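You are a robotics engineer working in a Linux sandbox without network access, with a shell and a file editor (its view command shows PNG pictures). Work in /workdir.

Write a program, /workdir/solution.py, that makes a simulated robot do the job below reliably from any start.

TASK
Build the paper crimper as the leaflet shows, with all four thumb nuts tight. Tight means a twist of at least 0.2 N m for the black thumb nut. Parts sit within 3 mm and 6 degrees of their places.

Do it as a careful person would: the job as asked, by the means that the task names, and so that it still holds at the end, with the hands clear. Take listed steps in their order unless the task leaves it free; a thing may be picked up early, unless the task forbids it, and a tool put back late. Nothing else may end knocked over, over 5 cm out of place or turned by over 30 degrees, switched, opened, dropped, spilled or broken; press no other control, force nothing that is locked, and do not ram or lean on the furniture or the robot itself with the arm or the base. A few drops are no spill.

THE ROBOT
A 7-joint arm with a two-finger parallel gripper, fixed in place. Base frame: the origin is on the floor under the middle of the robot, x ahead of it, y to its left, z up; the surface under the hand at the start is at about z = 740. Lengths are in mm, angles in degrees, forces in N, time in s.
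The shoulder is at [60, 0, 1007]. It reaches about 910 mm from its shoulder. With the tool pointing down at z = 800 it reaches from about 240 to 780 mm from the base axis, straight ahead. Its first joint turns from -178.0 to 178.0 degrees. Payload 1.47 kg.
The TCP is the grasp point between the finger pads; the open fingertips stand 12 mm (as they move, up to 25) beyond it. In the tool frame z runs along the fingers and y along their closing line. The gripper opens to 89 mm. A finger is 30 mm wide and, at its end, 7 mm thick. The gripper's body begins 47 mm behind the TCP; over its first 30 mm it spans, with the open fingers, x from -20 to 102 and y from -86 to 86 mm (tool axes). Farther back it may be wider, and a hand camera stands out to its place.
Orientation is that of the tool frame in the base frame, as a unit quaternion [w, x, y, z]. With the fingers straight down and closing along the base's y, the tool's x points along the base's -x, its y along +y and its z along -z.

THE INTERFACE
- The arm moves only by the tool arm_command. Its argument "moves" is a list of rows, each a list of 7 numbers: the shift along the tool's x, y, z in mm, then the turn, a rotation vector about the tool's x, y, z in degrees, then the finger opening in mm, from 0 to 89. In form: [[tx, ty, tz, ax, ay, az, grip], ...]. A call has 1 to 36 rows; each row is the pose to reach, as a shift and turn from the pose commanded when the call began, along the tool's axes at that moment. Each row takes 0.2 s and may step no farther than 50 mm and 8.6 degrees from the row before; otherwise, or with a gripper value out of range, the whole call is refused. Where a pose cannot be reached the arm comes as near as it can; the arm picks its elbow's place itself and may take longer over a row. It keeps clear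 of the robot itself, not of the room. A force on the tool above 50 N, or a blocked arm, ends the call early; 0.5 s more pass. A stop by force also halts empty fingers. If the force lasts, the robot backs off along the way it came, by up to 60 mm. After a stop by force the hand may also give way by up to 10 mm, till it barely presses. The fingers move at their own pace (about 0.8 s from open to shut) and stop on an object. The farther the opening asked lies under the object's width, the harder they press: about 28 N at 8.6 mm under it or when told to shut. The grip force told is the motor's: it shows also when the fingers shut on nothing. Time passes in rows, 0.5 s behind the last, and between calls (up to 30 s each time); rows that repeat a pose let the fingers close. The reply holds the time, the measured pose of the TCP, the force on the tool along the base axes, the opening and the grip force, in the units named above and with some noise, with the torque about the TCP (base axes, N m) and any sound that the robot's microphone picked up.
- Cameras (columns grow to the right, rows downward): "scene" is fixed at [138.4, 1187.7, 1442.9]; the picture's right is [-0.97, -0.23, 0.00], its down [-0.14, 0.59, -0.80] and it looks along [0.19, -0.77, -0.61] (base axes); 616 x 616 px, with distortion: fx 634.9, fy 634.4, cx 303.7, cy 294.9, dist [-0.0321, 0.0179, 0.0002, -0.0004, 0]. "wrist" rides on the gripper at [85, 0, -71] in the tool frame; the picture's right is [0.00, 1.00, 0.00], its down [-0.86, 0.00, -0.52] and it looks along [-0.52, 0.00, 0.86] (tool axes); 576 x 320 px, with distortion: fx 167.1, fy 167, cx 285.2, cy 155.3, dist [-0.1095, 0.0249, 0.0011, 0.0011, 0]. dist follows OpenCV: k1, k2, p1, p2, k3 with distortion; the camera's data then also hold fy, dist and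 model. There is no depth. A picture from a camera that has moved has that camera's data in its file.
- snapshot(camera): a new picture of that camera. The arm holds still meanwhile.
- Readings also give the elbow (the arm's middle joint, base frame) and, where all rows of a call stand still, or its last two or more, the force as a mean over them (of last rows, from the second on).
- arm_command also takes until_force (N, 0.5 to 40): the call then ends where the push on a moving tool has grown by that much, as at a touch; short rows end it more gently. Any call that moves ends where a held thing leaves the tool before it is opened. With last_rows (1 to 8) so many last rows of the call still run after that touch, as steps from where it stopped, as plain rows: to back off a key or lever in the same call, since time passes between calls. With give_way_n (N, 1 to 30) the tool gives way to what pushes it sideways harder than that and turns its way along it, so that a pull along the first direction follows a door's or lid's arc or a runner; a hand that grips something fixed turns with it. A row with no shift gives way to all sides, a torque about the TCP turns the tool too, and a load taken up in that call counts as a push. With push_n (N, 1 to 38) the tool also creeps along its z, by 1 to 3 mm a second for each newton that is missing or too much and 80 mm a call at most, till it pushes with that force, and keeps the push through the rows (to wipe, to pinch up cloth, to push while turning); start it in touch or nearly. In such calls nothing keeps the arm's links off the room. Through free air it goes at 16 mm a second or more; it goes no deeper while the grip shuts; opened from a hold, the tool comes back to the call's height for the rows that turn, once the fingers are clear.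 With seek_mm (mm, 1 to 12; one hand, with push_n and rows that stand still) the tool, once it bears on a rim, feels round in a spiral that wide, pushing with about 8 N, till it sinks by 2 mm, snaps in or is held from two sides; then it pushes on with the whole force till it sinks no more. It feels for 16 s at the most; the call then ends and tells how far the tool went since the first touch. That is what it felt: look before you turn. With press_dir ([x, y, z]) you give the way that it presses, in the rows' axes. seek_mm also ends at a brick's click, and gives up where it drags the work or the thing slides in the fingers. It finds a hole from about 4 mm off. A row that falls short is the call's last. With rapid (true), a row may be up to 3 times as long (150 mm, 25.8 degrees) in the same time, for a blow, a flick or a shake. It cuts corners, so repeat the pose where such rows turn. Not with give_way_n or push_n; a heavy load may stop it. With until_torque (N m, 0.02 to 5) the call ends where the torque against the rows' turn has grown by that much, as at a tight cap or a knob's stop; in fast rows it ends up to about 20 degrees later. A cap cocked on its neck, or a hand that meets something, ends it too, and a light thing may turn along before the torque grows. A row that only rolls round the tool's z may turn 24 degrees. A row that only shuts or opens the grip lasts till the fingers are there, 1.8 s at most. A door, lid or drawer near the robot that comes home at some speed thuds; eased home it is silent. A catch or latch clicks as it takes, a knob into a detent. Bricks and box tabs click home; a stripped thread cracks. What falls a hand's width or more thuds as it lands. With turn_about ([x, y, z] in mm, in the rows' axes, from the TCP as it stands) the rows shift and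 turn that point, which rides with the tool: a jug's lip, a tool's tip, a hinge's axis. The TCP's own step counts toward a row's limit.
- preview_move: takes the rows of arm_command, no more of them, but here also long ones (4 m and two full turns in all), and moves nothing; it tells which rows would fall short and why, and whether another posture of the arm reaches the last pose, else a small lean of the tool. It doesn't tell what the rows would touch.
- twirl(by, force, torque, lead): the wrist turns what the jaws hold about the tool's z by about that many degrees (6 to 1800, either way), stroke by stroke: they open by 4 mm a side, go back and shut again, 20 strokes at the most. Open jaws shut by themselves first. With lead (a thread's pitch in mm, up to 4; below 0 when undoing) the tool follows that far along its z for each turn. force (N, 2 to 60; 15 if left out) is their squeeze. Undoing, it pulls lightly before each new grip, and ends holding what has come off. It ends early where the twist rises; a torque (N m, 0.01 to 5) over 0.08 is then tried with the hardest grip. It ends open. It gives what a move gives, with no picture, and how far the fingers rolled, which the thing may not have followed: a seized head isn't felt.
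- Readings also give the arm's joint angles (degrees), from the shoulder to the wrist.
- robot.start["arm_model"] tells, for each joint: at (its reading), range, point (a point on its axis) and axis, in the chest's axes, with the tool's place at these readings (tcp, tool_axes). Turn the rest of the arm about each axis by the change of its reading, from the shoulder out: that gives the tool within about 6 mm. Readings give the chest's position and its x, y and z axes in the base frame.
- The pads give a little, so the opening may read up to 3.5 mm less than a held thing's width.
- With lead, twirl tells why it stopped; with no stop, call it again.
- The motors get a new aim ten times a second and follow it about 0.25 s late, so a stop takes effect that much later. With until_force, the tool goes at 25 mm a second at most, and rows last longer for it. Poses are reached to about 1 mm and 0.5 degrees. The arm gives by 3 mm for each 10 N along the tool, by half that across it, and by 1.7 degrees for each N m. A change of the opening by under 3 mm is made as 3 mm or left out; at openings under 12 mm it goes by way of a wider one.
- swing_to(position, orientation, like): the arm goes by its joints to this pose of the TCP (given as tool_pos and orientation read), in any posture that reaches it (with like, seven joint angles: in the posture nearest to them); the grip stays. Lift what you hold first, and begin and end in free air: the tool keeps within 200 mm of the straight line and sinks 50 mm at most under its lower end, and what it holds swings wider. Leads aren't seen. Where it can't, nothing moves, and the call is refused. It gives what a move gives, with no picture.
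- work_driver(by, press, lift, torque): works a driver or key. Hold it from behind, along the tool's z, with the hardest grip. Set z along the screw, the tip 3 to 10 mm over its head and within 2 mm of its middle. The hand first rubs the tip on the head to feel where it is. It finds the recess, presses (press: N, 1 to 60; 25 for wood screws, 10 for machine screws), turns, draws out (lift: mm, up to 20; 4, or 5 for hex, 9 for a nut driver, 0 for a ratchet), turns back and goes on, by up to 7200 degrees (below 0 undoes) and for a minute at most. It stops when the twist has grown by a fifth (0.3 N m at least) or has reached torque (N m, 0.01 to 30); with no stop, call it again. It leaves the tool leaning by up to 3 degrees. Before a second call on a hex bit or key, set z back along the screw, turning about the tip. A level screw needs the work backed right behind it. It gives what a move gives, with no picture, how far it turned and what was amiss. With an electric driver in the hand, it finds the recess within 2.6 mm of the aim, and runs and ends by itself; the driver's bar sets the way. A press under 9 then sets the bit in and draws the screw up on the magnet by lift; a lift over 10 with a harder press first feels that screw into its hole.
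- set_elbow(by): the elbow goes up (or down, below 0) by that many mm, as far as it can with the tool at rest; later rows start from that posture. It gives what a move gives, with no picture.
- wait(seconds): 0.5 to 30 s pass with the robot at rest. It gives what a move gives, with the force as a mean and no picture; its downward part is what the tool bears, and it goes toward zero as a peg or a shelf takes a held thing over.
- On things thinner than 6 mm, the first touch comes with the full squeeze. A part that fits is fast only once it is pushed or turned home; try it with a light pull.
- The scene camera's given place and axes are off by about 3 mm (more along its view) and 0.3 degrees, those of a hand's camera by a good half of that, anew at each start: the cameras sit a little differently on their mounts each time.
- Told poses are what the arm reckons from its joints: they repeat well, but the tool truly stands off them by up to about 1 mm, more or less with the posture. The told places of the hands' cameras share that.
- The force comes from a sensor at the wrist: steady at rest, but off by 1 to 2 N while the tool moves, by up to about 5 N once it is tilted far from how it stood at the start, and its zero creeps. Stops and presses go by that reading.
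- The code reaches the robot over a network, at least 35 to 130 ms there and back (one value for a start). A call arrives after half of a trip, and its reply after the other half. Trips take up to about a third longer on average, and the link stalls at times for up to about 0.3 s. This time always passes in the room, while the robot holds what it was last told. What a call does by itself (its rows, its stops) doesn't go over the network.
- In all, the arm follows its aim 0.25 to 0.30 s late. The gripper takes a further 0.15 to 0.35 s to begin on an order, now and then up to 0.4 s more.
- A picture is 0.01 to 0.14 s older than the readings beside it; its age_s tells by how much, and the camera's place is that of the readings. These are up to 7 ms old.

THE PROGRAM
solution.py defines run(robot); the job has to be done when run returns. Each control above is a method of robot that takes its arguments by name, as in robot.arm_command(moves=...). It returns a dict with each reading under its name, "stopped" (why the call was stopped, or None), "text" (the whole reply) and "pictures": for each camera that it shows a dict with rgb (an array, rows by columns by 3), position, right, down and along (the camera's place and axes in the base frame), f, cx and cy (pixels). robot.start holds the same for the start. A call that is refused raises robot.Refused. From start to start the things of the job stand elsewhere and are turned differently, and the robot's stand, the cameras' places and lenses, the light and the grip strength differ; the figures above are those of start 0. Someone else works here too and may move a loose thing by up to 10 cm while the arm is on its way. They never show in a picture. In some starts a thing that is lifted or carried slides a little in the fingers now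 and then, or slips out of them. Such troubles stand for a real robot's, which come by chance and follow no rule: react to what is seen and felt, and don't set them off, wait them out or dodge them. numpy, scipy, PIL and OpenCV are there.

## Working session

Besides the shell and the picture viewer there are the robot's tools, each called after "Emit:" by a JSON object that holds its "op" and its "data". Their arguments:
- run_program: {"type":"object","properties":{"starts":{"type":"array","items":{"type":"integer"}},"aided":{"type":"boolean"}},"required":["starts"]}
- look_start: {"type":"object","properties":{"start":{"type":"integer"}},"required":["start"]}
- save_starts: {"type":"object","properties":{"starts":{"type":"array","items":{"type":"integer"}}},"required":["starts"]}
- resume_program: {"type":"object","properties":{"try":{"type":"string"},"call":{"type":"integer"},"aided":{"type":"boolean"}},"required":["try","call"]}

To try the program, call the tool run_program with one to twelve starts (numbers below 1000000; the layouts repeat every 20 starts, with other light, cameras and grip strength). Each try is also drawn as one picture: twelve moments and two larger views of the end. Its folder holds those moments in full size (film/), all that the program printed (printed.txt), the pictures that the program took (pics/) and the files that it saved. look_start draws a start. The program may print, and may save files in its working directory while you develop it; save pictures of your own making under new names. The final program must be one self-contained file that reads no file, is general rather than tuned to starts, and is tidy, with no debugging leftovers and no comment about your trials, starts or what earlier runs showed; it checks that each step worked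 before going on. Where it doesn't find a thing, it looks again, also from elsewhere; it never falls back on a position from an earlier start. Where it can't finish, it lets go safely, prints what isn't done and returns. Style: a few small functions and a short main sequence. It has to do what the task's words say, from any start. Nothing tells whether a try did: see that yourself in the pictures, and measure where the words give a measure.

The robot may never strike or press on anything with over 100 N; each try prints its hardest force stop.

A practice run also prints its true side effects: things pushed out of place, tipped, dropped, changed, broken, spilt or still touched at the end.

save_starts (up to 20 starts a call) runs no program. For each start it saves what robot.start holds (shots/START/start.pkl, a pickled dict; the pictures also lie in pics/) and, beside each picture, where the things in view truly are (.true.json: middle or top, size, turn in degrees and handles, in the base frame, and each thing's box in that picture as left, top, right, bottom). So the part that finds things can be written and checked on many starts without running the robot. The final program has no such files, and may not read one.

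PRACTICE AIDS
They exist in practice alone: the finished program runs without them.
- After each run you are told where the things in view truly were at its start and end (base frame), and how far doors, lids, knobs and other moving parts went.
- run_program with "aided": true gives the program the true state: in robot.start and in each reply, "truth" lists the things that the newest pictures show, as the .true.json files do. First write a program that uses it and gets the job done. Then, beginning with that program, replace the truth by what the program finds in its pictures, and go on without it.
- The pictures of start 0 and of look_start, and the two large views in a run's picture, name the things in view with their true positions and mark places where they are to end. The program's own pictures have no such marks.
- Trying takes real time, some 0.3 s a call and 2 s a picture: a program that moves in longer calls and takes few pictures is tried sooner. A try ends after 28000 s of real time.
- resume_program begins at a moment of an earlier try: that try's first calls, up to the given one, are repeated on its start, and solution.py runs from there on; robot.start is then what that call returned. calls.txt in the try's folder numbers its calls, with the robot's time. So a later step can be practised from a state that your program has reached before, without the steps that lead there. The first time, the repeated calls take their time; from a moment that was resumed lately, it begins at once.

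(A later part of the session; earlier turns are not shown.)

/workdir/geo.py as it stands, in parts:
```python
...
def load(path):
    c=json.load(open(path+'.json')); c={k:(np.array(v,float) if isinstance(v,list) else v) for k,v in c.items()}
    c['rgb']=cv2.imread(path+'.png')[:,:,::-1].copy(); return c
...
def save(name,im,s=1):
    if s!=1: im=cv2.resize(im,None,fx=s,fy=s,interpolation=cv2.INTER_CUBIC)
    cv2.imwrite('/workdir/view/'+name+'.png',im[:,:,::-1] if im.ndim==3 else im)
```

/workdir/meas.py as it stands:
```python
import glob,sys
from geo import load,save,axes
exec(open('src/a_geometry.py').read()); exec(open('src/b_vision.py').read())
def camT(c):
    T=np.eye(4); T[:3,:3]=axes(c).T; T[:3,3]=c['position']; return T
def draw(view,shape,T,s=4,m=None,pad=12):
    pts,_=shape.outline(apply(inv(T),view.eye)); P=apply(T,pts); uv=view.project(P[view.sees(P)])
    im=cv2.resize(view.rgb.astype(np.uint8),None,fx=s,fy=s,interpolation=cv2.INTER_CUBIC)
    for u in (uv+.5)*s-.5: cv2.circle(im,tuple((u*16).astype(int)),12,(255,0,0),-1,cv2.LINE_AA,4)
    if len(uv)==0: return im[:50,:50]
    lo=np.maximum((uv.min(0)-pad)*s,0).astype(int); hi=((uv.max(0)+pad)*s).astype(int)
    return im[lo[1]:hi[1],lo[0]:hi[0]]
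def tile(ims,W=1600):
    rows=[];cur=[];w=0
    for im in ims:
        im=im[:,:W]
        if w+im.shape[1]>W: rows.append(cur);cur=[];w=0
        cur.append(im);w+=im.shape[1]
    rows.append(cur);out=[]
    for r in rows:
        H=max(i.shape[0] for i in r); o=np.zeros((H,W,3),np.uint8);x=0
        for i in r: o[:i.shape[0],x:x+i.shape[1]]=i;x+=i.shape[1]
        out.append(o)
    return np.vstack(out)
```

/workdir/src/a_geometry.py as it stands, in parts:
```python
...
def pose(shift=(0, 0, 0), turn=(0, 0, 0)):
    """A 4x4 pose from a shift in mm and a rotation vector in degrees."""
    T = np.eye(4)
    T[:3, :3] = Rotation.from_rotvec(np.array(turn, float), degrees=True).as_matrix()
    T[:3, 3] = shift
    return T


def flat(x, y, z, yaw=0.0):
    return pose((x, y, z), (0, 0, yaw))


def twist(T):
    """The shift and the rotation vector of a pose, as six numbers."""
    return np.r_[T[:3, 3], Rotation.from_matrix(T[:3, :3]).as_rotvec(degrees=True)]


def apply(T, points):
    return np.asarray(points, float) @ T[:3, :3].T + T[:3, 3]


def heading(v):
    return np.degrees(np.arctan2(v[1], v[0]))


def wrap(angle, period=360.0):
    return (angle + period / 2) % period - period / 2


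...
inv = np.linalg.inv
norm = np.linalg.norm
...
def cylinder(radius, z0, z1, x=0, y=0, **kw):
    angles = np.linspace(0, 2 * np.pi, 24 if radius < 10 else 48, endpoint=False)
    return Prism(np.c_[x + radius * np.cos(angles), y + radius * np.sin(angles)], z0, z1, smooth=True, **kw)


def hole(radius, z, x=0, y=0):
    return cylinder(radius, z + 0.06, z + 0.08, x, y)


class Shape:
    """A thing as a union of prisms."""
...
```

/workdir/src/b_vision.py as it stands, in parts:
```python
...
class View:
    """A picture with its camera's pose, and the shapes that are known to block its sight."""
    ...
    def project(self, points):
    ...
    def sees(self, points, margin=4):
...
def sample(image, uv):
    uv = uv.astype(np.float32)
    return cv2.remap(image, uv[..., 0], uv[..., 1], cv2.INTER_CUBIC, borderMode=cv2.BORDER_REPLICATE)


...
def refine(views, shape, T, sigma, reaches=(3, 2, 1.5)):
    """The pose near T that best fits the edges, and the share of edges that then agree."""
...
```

View /workdir/view/a.png

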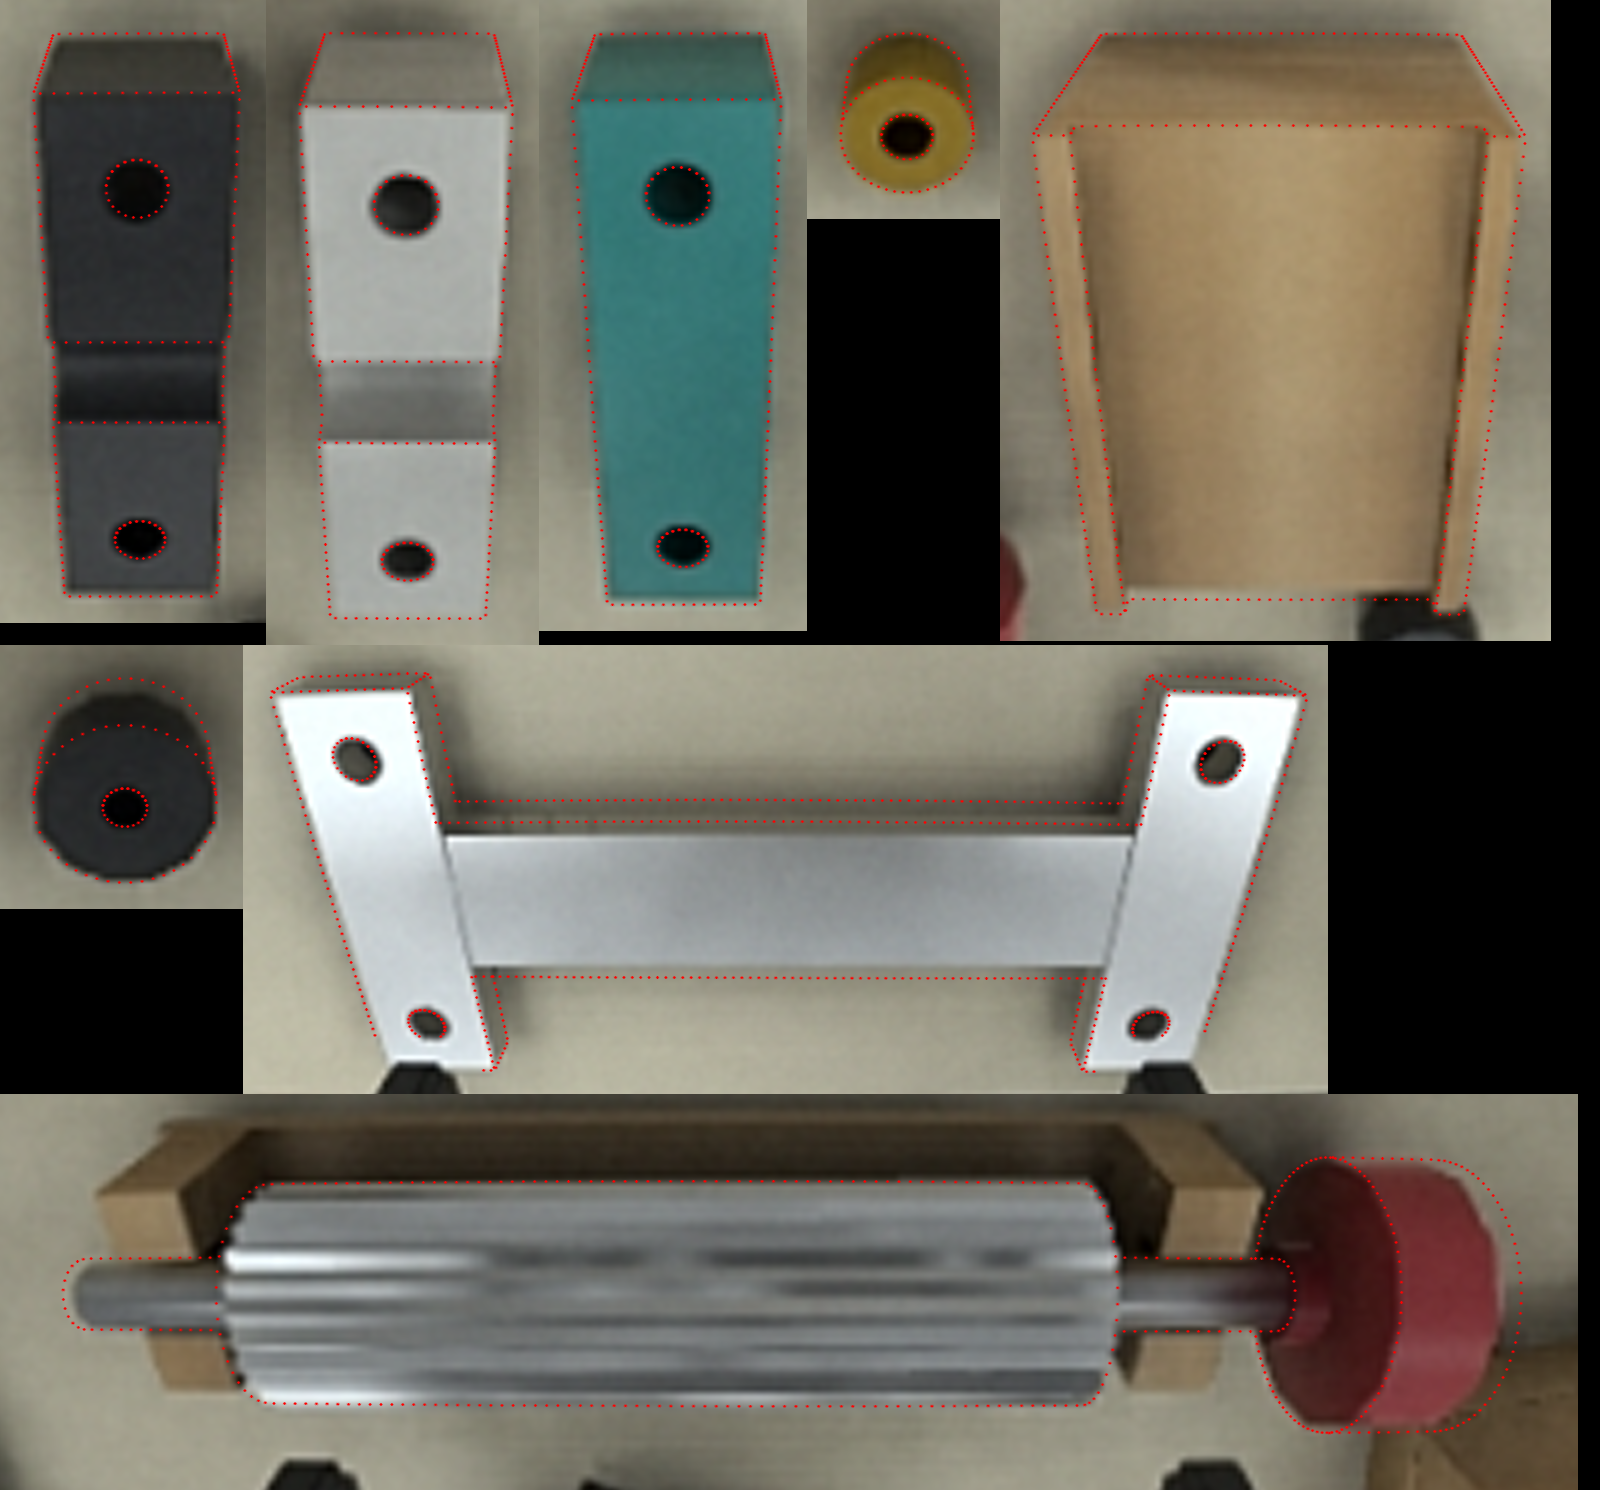

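```bash
cd /workdir; cat > src/c_models.py <<'E'
# ---------------------------------------------------------------- the kit and the hand

TABLE = 740.0
PLATE = 12.0
ROD_TOP = 131.0
RODS = [(x, y) for y in (-68, 68) for x in (-26, 26)]
ALONG_Y = pose(turn=(-90, 0, 0))


def side_block(height, paint, notched):
    spans = [(-37, -6, height), (-6, 6, height - 5), (6, 37, height)] if notched else [(-37, 37, height)]
    return Shape(*[box(a, b, -11, 11, 0, h, paint=paint) for a, b, h in spans], hole(3.7, height, 26), hole(3.7, height, -26))


def roller(*knob):
    return Shape(cylinder(15, -55, 55, place=ALONG_Y, paint='grey'), cylinder(5, -82, 82, place=ALONG_Y), *knob)


@dataclass(frozen=True, eq=False)
class Kind:
    name: str
    shape: Shape
    rest: float
    widths: tuple
    tip: float
    period: float


BLACK = Kind('black side block', side_block(26, 'black', True), 0, (22, 74), 17, 180)
WHITE = Kind('white side block', side_block(31, 'grey', True), 0, (22, 74), 22, 180)
TEAL = Kind('teal side block', side_block(28, 'teal', False), 0, (22, 74), 19, 180)
KNOB = Kind('knob roller', roller(cylinder(18.6, -103, -89, place=ALONG_Y, paint='red')), 25, (None, 30), -8, 360)
PLAIN = Kind('plain roller', roller(), 25, (None, 30), -8, 180)
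FEED = Kind('feed block', Shape(box(-35, 35, -22, 22, 0, 40, paint='wood'), box(-35, 35, 22, 26, 0, 45, paint='wood'),
                                box(-35, 35, -26, -22, 0, 45, paint='wood')), 0, (52, 70), 22, 180)
BUFFER = Kind('yellow buffer', Shape(cylinder(9, 0, 14, paint='yellow'), hole(3.6, 14)), 0, (18, 18), 3, 0)
BRIDGE = Kind('crimper bridge', Shape(box(-13, 13, -57, 57, 0, 8, paint='grey'), box(-37, 37, 57, 79, 0, 9, paint='grey'),
                              box(-37, 37, -79, -57, 0, 9, paint='grey'), *[hole(3.9, 9, *rod) for rod in RODS]),
              0, (None, 26), 2, 180)
NUT = Kind('black thumb nut', Shape(cylinder(12.25, 4, 15, paint='black'), cylinder(7, 0, 4), hole(3, 15)), 0, (24.5, 24.5), 4, 0)
BASE = Shape(box(-95, 95, -110, 110, 0, PLATE - 1, paint='navy'), *[cylinder(2.9, PLATE - 1, ROD_TOP - 1, *rod) for rod in RODS])

SHOULDER = np.array([60.0, 0.0, 1007.0])
MOUNT = pose((85.1, 0, -70.5), (0, -31.15, 0)) @ pose(turn=(0, 0, 90))
DOWN = pose(turn=(180, 0, 0))


def fingertip(gap):
    """How far the fingertips stand beyond the TCP."""
    return np.sqrt(55 ** 2 - (gap / 2 - 9) ** 2) - 30


def hand(gap, pad=0.0):
    """The gripper at this opening, in the tool frame, grown by pad."""
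    tip, inner = fingertip(gap), gap / 2
    spans = [(-28, 28, -52, 52, -150, -47), (-54, -28, -17, 17, -117, -81), (74, 110, -13, 13, -100, -65)]
    for side in (1, -1):
        for half, thick, z0, z1 in [(15, 7, tip - 10, tip), (15, 14, tip - 42, tip - 10), (15, 22, -60, tip - 42),
                                    (7, 42 + (89 - gap) / 7, -75, tip - 55)]:
            spans.append((-half, half, *sorted([side * inner, side * (inner + thick)]), z0, z1))
    return Shape(*[box(*(np.array(span) + pad * np.array([-1, 1] * 3))) for span in spans])


E
cat > src/d_arm.py <<'E'
# ---------------------------------------------------------------- the arm

class Arm:
    """Moves the tool to poses in the base frame and takes calibrated pictures."""

    def __init__(self, robot):
        self.robot, self.mount, self.grip = robot, MOUNT, 89.0
        self.take(robot.start)

    def take(self, reply):
        w, x, y, z = reply['orientation']
        self.reply, self.gap = reply, reply['finger_gap']
        self.pose = pose(reply['tool_pos'], Rotation.from_quat([x, y, z, w]).as_rotvec(degrees=True))
        return reply['stopped']

    def rows(self, path):
        back = inv(self.pose)
        return [[*map(float, twist(back @ T)), float(self.grip)] for T in path]

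    def follow(self, path, **options):
        """Goes through the poses, one for each row; returns why it stopped, or None."""
        for k in range(0, len(path), 36):
            stopped = self.take(self.robot.arm_command(moves=self.rows(path[k:k + 36]), **options))
            if stopped:
                return stopped
        return None

    def move(self, target, step=30, **options):
        return self.follow(line(self.pose, target, step), **options)

    def shift(self, by, step=30, **options):
        return self.move(pose(by) @ self.pose, step, **options)

    def set_grip(self, opening):
        self.grip = opening
        return self.follow([self.pose] * 2)

    def look(self):
        picture = self.robot.snapshot(camera='wrist')['pictures']['wrist']
        self.pose = camera_pose(picture) @ inv(MOUNT)
        return View(picture, self.pose @ self.mount, [(hand(self.gap, 1.2), self.pose)])


def camera_pose(picture):
    axes = Rotation.from_matrix(np.array([picture['right'], picture['down'], picture['along']]).T)
    return pose(picture['position'], axes.as_rotvec(degrees=True))


def wrist_roll(T):
    """The hand camera's heading from the arm's own, which is nearly the last joint's angle."""
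    return wrap(heading(T[:3, 0]) - heading(T[:3, 3] - SHOULDER))


def line(start, end, step):
    """Poses from start to end on a straight line, rolling the way that the wrist allows."""
    turn = wrist_roll(end) - wrist_roll(start) + wrap(heading(end[:3, 3] - SHOULDER) - heading(start[:3, 3] - SHOULDER))
    rest = twist(inv(flat(0, 0, 0, turn) @ start) @ end)[3:]
    shift = end[:3, 3] - start[:3, 3]
    n = int(max(1, np.ceil(norm(shift) / step), np.ceil((abs(turn) + norm(rest)) / 8)))
    path = []
    for s in np.arange(1, n + 1) / n:
        path.append(flat(0, 0, 0, s * turn) @ start @ pose(turn=s * rest))
        path[-1][:3, 3] = start[:3, 3] + s * shift
    return path


E
cat > src/x_exp.py <<'E'
def show(arm,tag=''):
    r=arm.reply; print(tag,r['clock'],r['tool_pos'],r['force'],r['moment'],r['finger_gap'],r['grip_force'],r['stopped'], r.get('sound',''))
def run(robot):
    arm=Arm(robot)
    arm.move(flat(400,245,1000,180)@DOWN)
    arm.move(flat(560,100,900,0)@DOWN); arm.set_grip(22); show(arm)
    for d in [(0,0,0),(0,0,0),(.3,0,0),(.3,0,0),(.3,0,0),(-.3,0,0),(-.3,0,0),(-1,0,0),(0,.5,0),(0,-.5,0),(0,0,-10),(0,0,10)]:
        p=arm.pose[:3,3].copy(); arm.shift(d); a=arm.pose[:3,3].copy(); arm.look(); print(d,(a-p).round(2),(arm.pose[:3,3]-p).round(2),twist(arm.pose@DOWN)[3:].round(2))
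    arm.move(flat(560,100,772,0)@DOWN,10); show(arm)
    arm.move(flat(560,100,755,0)@DOWN,1,until_force=4); show(arm,'touch')
    for k in range(4): arm.shift((0,0,.7)); show(arm)
    arm.move(flat(560,100,900,0)@DOWN)
    cal=[0.04,-0.15,1.13,0.2,0.93,0.09,-0.81,-0.31,0.25,-0.05]
    arm.mount=MOUNT@pose(cal[4:7],cal[7:])
    T=flat(404,-7,740.5,63)
    arm.grip=38
    arm.move(flat(404,-7,900,63)@DOWN); arm.move(flat(404,-7,815,63)@DOWN)
    T,q=refine([arm.look()],BLACK.shape,T,[5,5,.01,.01,.01,5]); print(twist(T).round(2),q)
    G=pose((0,0,17+fingertip(22)-.5))@DOWN
    arm.move(T@G,8); show(arm); arm.look(); arm.set_grip(0); show(arm,'grip'); v=arm.look()
    arm.shift((0,0,30),10); show(arm); v=arm.look()
    T,q=refine([v],BLACK.shape,arm.pose@inv(G),[2,2,2,2,2,2]); H=inv(arm.pose)@T; print('held',twist(G@H).round(2),q)
    arm.shift((0,0,110)); B=flat(430,250,740)
    arm.move(B@pose((0,-68,ROD_TOP+5))@inv(H)); v=arm.look()
    T,q=refine([v],BLACK.shape,arm.pose@H,[2,2,2,2,2,2]); H=inv(arm.pose)@T; print('held',twist(G@H).round(2),q)
    v.blockers.append((BLACK.shape,T))
    B,q=refine([v],BASE,B,[1,1,.3,.05,.05,.3]); print('base',twist(B).round(2),q)
    arm.move(B@pose((0,-68,ROD_TOP+3))@inv(H)); show(arm)
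    arm.shift((0,0,-15),1,until_force=6); show(arm,'in')
    arm.look()
    arm.shift((0,0,-85),5,until_force=10); show(arm,'down')
    arm.shift((0,0,-25),1,until_force=6); show(arm,'seat')
    arm.look(); robot.snapshot(camera='scene')
    arm.set_grip(32); show(arm); print(arm.reply['text'])
    arm.shift((0,0,120)); show(arm); arm.look()
E
cat src/a_*.py src/b_*.py src/c_*.py src/d_*.py src/x_exp.py > solution.py
```

```text
(no output)
```

Emit:
{"op": "run_program", "data": {"starts": [17], "aided": true}}

```text
start 17: the program ran to its end; ended at 59 s after 56 calls; force stops 0; side effects: none; picture: runs/008_start17/film.png
truly, at the start (base frame, mm): black side block middle [362.0, 582.0, 753.0], turned 108.0 degrees; black side block middle [404.0, -7.0, 753.0], turned 153.0 degrees; white side block middle [539.0, 443.0, 755.0], turned 163.0 degrees; white side block middle [348.0, -153.0, 755.0], turned 38.0 degrees; teal side block middle [291.0, 571.0, 754.0], turned 172.0 degrees; teal side block middle [242.0, -122.0, 754.0], turned 31.0 degrees; knob roller middle [484.0, -11.0, 765.0], turned -90.0 degrees; plain roller middle [486.0, 500.0, 765.0], turned -90.0 degrees; crimper bridge middle [235.0, 266.0, 744.0], turned -90.0 degrees; yellow buffer middle [420.0, 503.0, 747.0], turned 158.0 degrees; yellow buffer middle [297.0, 454.0, 747.0], turned 8.0 degrees; yellow buffer middle [318.0, -63.0, 747.0], turned 58.0 degrees; yellow buffer middle [601.0, -46.0, 747.0], turned 61.0 degrees; feed block middle [405.0, 683.0, 762.0], turned 126.0 degrees; feed block middle [435.0, -162.0, 762.0], turned 13.0 degrees; black thumb nut middle [357.0, 441.0, 747.0], turned 168.0 degrees
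truly, at the end (base frame, mm): black side block middle [362.0, 582.0, 753.0], turned 108.0 degrees; black side block middle [430.0, 182.0, 767.0], turned 91.0 degrees; white side block middle [539.0, 443.0, 755.0], turned 163.0 degrees; white side block middle [348.0, -153.0, 755.0], turned 38.0 degrees; teal side block middle [291.0, 571.0, 754.0], turned 172.0 degrees; teal side block middle [242.0, -122.0, 754.0], turned 31.0 degrees; knob roller middle [484.0, -11.0, 765.0], turned -90.0 degrees; plain roller middle [486.0, 500.0, 765.0], turned -90.0 degrees; crimper bridge middle [235.0, 266.0, 744.0], turned -90.0 degrees; yellow buffer middle [420.0, 503.0, 747.0], turned 158.0 degrees; yellow buffer middle [297.0, 454.0, 747.0], turned 8.0 degrees; yellow buffer middle [318.0, -63.0, 747.0], turned 58.0 degrees; yellow buffer middle [601.0, -46.0, 747.0], turned 61.0 degrees; feed block middle [405.0, 683.0, 762.0], turned 126.0 degrees; feed block middle [435.0, -162.0, 762.0], turned 13.0 degrees; black thumb nut middle [357.0, 441.0, 747.0], turned 168.0 degrees
18 -0.23] [ 0.08 -0.08 -0.08] [-0.01  0.23 -0.14]
(0, -0.5, 0) [ 0.38 -0.09 -0.15] [ 0.01 -0.   -0.01] [-0.01  0.23 -0.13]
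(0, 0, -10) [ 0.18 -0.89 -9.94] [-0.24 -0.86 -9.95] [ 0.01  0.26 -0.15]
(0, 0, 10) [0.42 1.07 9.71] [0.05 0.89 9.64] [ 0.    0.22 -0.14]
 24.6 [560.2, 99.9, 772.4] [0.2, 0.3, 0.5] [-0.06, 0.03, 0.0] 22.4 0.0 None 
touch 27.0 [560.7, 99.6, 765.5] [-0.1, 0.3, 1.0] [-0.06, -0.02, 0.0] 22.4 0.0 stopped in row 9: the force on the tool changed by as much as was asked; the commanded pose now lies on the row's line, as far along as the tool got 
 27.9 [560.7, 99.6, 765.6] [-0.1, 0.2, 0.8] [-0.04, -0.03, 0.0] 22.4 0.0 None 
 28.7 [560.7, 99.7, 766.7] [0.2, 0.3, 0.7] [-0.06, 0.01, -0.01] 22.4 0.1 None 
 29.5 [560.5, 99.8, 767.7] [0.2, 0.4, 0.3] [-0.06, 0.02, 0.0] 22.4 0.1 None 
 30.3 [560.7, 99.6, 768.9] [0.2, 0.1, 0.0] [-0.01, 0.02, 0.0] 22.4 0.0 None 
[404.   -7.  740.5   0.    0.   63. ] 0.0
 37.3 [403.9, -6.2, 781.9] [0.0, 0.0, 0.7] [0.01, 0.01, 0.01] 38.4 0.0 None 
grip 39.1 [403.8, -6.3, 782.0] [0.1, -0.2, 0.7] [0.0, 0.0, 0.01] 22.0 28.0 None 
 40.6 [404.1, -6.4, 812.8] [-0.2, 0.5, -0.3] [-0.08, -0.04, -0.01] 22.0 27.6 None 
held [-0. -0. -0.  0.  0. -0.] 0.0
held [-0. -0. -0. -0.  0. -0.] 0.0
base [430. 250. 740.   0.   0.   0.] 0.0
 46.1 [431.1, 182.0, 915.4] [-0.1, 0.2, -0.3] [-0.04, -0.01, 0.0] 22.0 27.5 None 
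in 49.7 [430.3, 182.2, 900.3] [-0.3, 0.4, 0.1] [-0.06, -0.05, 0.01] 22.0 28.0 None 
down 53.9 [430.1, 181.5, 825.2] [-1.1, -0.2, 1.9] [-0.01, -0.09, 0.0] 22.0 27.7 stopped in row 17: the force on the tool changed by as much as was asked; the commanded pose now lies on the row's line, as far along as the tool got 
seat 55.4 [430.4, 181.5, 825.0] [-0.6, -0.2, 0.7] [0.0, -0.06, 0.0] 22.0 27.4 stopped in row 4: the force on the tool changed by as much as was asked; the commanded pose now lies on the row's line, as far along as the tool got 
 57.1 [430.3, 181.6, 825.2] [0.0, 0.2, 0.7] [-0.02, -0.01, 0.01] 31.5 0.1 None 
clock: 57.1
tool_pos: [430.3, 181.6, 825.2]
orientation: [0.003, 1.0, 0.001, 0.003]
force: [0.0, 0.2, 0.7]
mean force: [-0.05, 0.14, 0.66]
moment: [-0.02, -0.01, 0.01]
finger_gap: 31.5
grip_force: 0.1
joint angles: [24.9, 2.8, 1.3, 139.9, -0.8, 37.1, 26.8]
elbow: [119.9, 29.0, 1296.8]
joints allow a turn about the tool's z of: [150.0, -200.0]
chest position: [-0.1, -0.1, 1007.0]
chest axes: [[1.0, 0.0, 0.0], [0.0, 1.0, 0.0], [0.0, 0.0, 1.0]]
 58.6 [431.0, 180.9, 945.3] [0.2, 0.5, 0.4] [-0.07, 0.01, 0.0] 31.5 0.1 None
```

```bash
cd /workdir; head -14 runs/008_start17/printed.txt; ls runs/008_start17/pics/*.png | xargs -n1 basename | tr '\n' ' '; python3 -c "
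from geo import *
import glob
fs=sorted(glob.glob('runs/008_start17/pics/*wrist.png'))[-8:]
ims=[load(f[:-4])['rgb'][40:290,160:410] for f in fs]
save('a',np.vstack([np.hstack(ims[:4]),np.hstack(ims[4:])]),1.6)
"
```

```text
 8.5 [560.5, 99.9, 900.4] [0.6, 0.3, 0.7] [-0.04, 0.08, 0.0] 22.4 0.1 None 
(0, 0, 0) [0. 0. 0.] [-0.4  -0.17  0.16] [ 0.01  0.24 -0.15]
(0, 0, 0) [ 0.4   0.17 -0.16] [-0.    0.09 -0.  ] [ 0.    0.24 -0.14]
(0.3, 0, 0) [ 0.4   0.08 -0.16] [0. 0. 0.] [ 0.    0.24 -0.14]
(0.3, 0, 0) [ 0.4   0.08 -0.16] [0. 0. 0.] [ 0.    0.24 -0.14]
(0.3, 0, 0) [ 0.4   0.08 -0.16] [-0. -0.  0.] [ 0.    0.25 -0.14]
(-0.3, 0, 0) [ 0.4   0.08 -0.17] [ 0.  -0.1 -0. ] [ 0.    0.24 -0.14]
(-0.3, 0, 0) [ 0.4   0.18 -0.16] [0.   0.01 0.  ] [ 0.01  0.24 -0.15]
(-1, 0, 0) [-0.3   0.57 -0.26] [-0.77  0.65 -0.14] [-0.01  0.22 -0.13]
(0, 0.5, 0) [ 0.47 -0.18 -0.23] [ 0.08 -0.08 -0.08] [-0.01  0.23 -0.14]
(0, -0.5, 0) [ 0.38 -0.09 -0.15] [ 0.01 -0.   -0.01] [-0.01  0.23 -0.13]
(0, 0, -10) [ 0.18 -0.89 -9.94] [-0.24 -0.86 -9.95] [ 0.01  0.26 -0.15]
(0, 0, 10) [0.42 1.07 9.71] [0.05 0.89 9.64] [ 0.    0.22 -0.14]
 24.6 [560.2, 99.9, 772.4] [0.2, 0.3, 0.5] [-0.06, 0.03, 0.0] 22.4 0.0 None 
000_scene.png 000_wrist.png 006_wrist.png 008_wrist.png 010_wrist.png 013_wrist.png 015_wrist.png 017_wrist.png 019_wrist.png 021_wrist.png 024_wrist.png 026_wrist.png 028_wrist.png 030_wrist.png 043_wrist.png 045_wrist.png 047_wrist.png 050_wrist.png 053_wrist.png 057_wrist.png 061_wrist.png 062_scene.png 065_wrist.png 
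```

View /workdir/view/a.png

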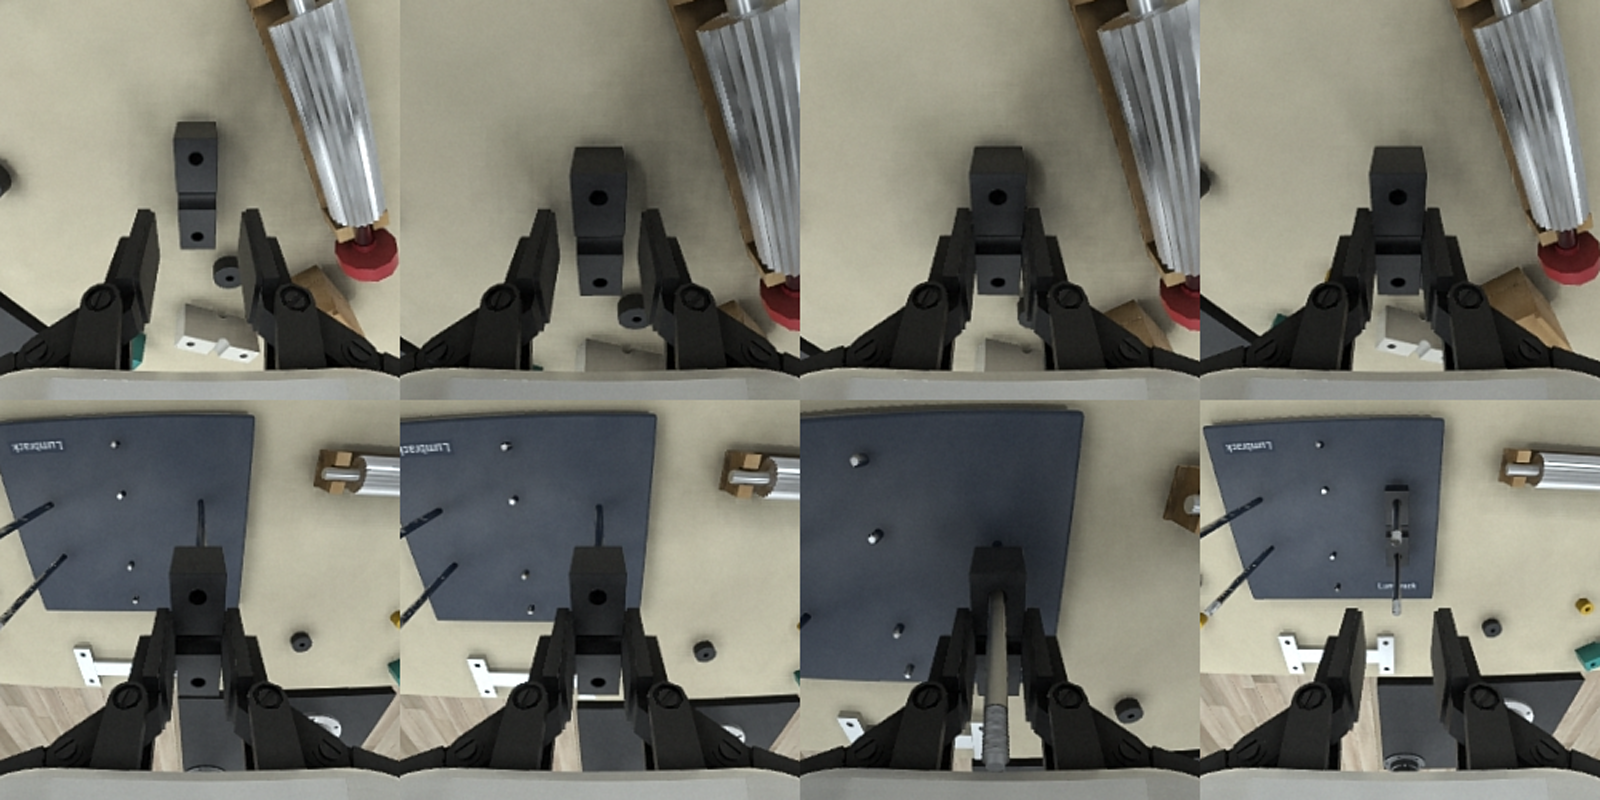

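```bash
cd /workdir
cat > col.py <<'E'
import json,pickle
from meas import *
exec(open('src/c_models.py').read()); exec(open('src/d_arm.py').read())
KINDS=[BLACK,WHITE,TEAL,KNOB,PLAIN,FEED,BUFFER,BRIDGE,NUT]; BY={k.name:k for k in KINDS}
def truth(s):
    T={}
    for c in ['scene','wrist']:
        for t in json.load(open(f'shots/{s}/pics/000_{c}.true.json'))['things']: T[(t['name'],tuple(t['centre']))]=t
    return conv(T.values())
def conv(ts):
    out=[]
    for t in ts:
        k=BY[t['name']]; P=flat(*t['centre'][:2],740+k.rest,t['yaw']+90)
        if k is KNOB: P=P@pose((0,11,0))
        out.append((k,P))
    return out
def tbase(tr):
    a=[P for k,P in tr if k is KNOB][0]; b=[P for k,P in tr if k is PLAIN][0]
    return flat(*((a+b)[:2,3]/2),740,heading(a[:3,0]))@pose((-55,0,0))
if __name__=='__main__':
  D={}
  for s in range(20):
    d=pickle.load(open(f'shots/{s}/start.pkl','rb')); tr=truth(s); B=tbase(tr)
    for cam in ['wrist','scene']:
        p=d['pictures'][cam]; C=camera_pose(p); v=View(p,C,[(Shape(*[q for i,q in enumerate(hand(89,3).prisms) if i!=2]),C@inv(MOUNT))] if cam=='wrist' else [])
        G=apply(B,np.array([(x,y,0) for x in range(-200,180,10) for y in range(-500,500,10)])); G=G[v.sees(G)]
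        t=np.median(sample(v.rgb,v.project(G)[None])[0],0)
        if s<6: print(s,cam,t)
        def add(n,c): D.setdefault((cam,n),[]).append(c/t)
        for c in sample(v.rgb,v.project(G[::10])[None])[0]: add('table',c)
        for k,P in tr+[(None,B)]:
            S=k.shape if k else BASE
            top=S.faces[:,5]>.7
            for paint in set(S.paints)-{None}:
                Q=apply(P,S.faces[top&(S.paints==paint),:3]); m=Q.mean(0); Q=m+(Q-m)*[.6,.6,1] if k is not BRIDGE else Q
                Q=Q[v.sees(Q)]
                if len(Q)>3 and (cam=='scene' or norm(Q[0]-v.eye)<520): add((k.name if k else 'base')+paint,np.median(sample(v.rgb,v.project(Q)[None])[0],0))
  np.set_printoptions(precision=2,suppress=True)
  for k,c in sorted(D.items()):
    c=np.array(c); q=[2,15,50,85,98]
    print(k,len(c),'L',np.percentile(c[:,1],q),'ln r/g',np.percentile(np.log(c[:,0]/c[:,1]),q),'ln b/g',np.percentile(np.log(np.maximum(c[:,2],.01)/c[:,1]),q))
E
python3 col.py
```

```text
0 wrist [167.40225 151.8923  129.99625]
0 scene [203.6513  192.46198 165.6376 ]
1 wrist [202.6174  179.43326 148.05966]
1 scene [171.62311 148.55374 122.78105]
2 wrist [205.26099 199.22563 173.94681]
2 scene [187.15157 181.66187 157.73453]
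3 wrist [186.62189 170.41144 140.95633]
3 scene [166.23222  150.57816  124.423004]
4 wrist [212.1656  196.33118 166.9252 ]
4 scene [196.96303 185.51149 155.67862]
5 wrist [183.13666 167.21022 137.26746]
5 scene [159.79202 164.3753  141.75464]
('scene', 'basenavy') 20 L [0.36 0.37 0.38 0.4  0.43] ln r/g [-0.16 -0.15 -0.14 -0.13 -0.13] ln b/g [0.26 0.27 0.28 0.29 0.29]
('scene', 'black side blockblack') 40 L [0.3  0.31 0.33 0.35 0.38] ln r/g [-0.07 -0.06 -0.05 -0.04 -0.03] ln b/g [0.09 0.11 0.15 0.16 0.17]
('scene', 'black thumb nutblack') 20 L [0.22 0.28 0.32 0.35 0.67] ln r/g [-0.08 -0.07 -0.06 -0.04  0.01] ln b/g [0.01 0.07 0.12 0.14 0.15]
('scene', 'crimper bridgegrey') 20 L [0.87 0.94 0.96 1.01 1.15] ln r/g [-0.06 -0.05 -0.05 -0.05 -0.04] ln b/g [0.11 0.12 0.13 0.13 0.14]
('scene', 'feed blockwood') 40 L [0.83 0.87 0.94 0.97 1.01] ln r/g [0.07 0.12 0.12 0.14 0.15] ln b/g [-0.23 -0.22 -0.19 -0.17 -0.09]
('scene', 'knob rollergrey') 20 L [0.39 0.82 0.88 1.1  1.27] ln r/g [-0.07 -0.06 -0.05 -0.02 -0.01] ln b/g [0.03 0.06 0.13 0.14 0.15]
('scene', 'knob rollerred') 20 L [0.2  0.32 0.37 0.7  0.99] ln r/g [0.1  0.23 0.86 0.98 1.1 ] ln b/g [0.01 0.04 0.15 0.21 0.22]
('scene', 'plain rollergrey') 20 L [0.74 0.81 0.95 1.13 1.27] ln r/g [-0.06 -0.06 -0.05 -0.03 -0.01] ln b/g [0.02 0.09 0.13 0.14 0.14]
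('scene', 'table') 7579 L [0.22 0.4  0.99 1.1  1.17] ln r/g [nan nan nan nan nan] ln b/g [-0.28 -0.02 -0.    0.14  0.29]
('scene', 'teal side blockteal') 40 L [0.44 0.76 0.81 0.85 0.88] ln r/g [-0.97 -0.96 -0.9  -0.79 -0.2 ] ln b/g [0.04 0.09 0.1  0.11 0.12]
('scene', 'white side blockgrey') 40 L [0.83 1.12 1.23 1.26 1.3 ] ln r/g [-0.06 -0.05 -0.04 -0.04 -0.02] ln b/g [0.07 0.09 0.1  0.1  0.11]
('scene', 'yellow bufferyellow') 80 L [0.49 0.74 0.93 1.03 1.07] ln r/g [0.01 0.05 0.11 0.14 0.19] ln b/g [-1.04 -0.84 -0.69 -0.27 -0.07]
('wrist', 'basenavy') 15 L [0.36 0.37 0.38 0.4  0.42] ln r/g [-0.15 -0.15 -0.14 -0.13 -0.13] ln b/g [0.27 0.27 0.28 0.29 0.3 ]
('wrist', 'black side blockblack') 24 L [0.3  0.3  0.33 0.41 0.47] ln r/g [-0.06 -0.06 -0.05 -0.04 -0.02] ln b/g [0.06 0.13 0.14 0.15 0.17]
('wrist', 'black thumb nutblack') 10 L [0.28 0.29 0.31 0.38 0.41] ln r/g [-0.08 -0.07 -0.05 -0.04 -0.01] ln b/g [0.02 0.08 0.11 0.15 0.15]
('wrist', 'crimper bridgegrey') 18 L [0.98 1.01 1.22 1.39 1.53] ln r/g [-0.1  -0.07 -0.06 -0.05 -0.05] ln b/g [0.12 0.13 0.14 0.16 0.19]
('wrist', 'feed blockwood') 19 L [0.84 0.87 0.94 0.97 1.02] ln r/g [0.11 0.11 0.12 0.14 0.15] ln b/g [-0.23 -0.22 -0.18 -0.17 -0.16]
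('wrist', 'knob rollergrey') 8 L [0.97 1.08 1.14 1.25 1.29] ln r/g [-0.07 -0.06 -0.06 -0.05 -0.03] ln b/g [0.11 0.11 0.14 0.15 0.15]
('wrist', 'knob rollerred') 6 L [0.31 0.33 0.41 0.63 0.7 ] ln r/g [0.34 0.42 0.77 0.9  0.92] ln b/g [0.04 0.04 0.12 0.17 0.18]
('wrist', 'plain rollergrey') 8 L [1.01 1.03 1.09 1.15 1.18] ln r/g [-0.07 -0.06 -0.05 -0.05 -0.04] ln b/g [0.1  0.12 0.13 0.15 0.15]
('wrist', 'table') 6247 L [0.33 0.43 1.   1.1  1.21] ln r/g [-0.17 -0.1  -0.    0.01  0.15] ln b/g [nan nan nan nan nan]
('wrist', 'teal side blockteal') 24 L [0.76 0.77 0.8  0.85 0.9 ] ln r/g [-0.95 -0.93 -0.88 -0.83 -0.67] ln b/g [0.09 0.1  0.11 0.12 0.12]
('wrist', 'white side blockgrey') 18 L [1.1  1.14 1.2  1.27 1.31] ln r/g [-0.07 -0.05 -0.04 -0.04 -0.03] ln b/g [0.09 0.09 0.1  0.1  0.11]
('wrist', 'yellow bufferyellow') 40 L [0.8  0.85 0.91 0.97 1.03] ln r/g [0.08 0.1  0.12 0.13 0.14] ln b/g [-0.78 -0.73 -0.64 -0.5  -0.44]/workdir/col.py:41: RuntimeWarning: invalid value encountered in log
  print(k,len(c),'L',np.percentile(c[:,1],q),'ln r/g',np.percentile(np.log(c[:,0]/c[:,1]),q),'ln b/g',np.percentile(np.log(np.maximum(c[:,2],.01)/c[:,1]),q))
```

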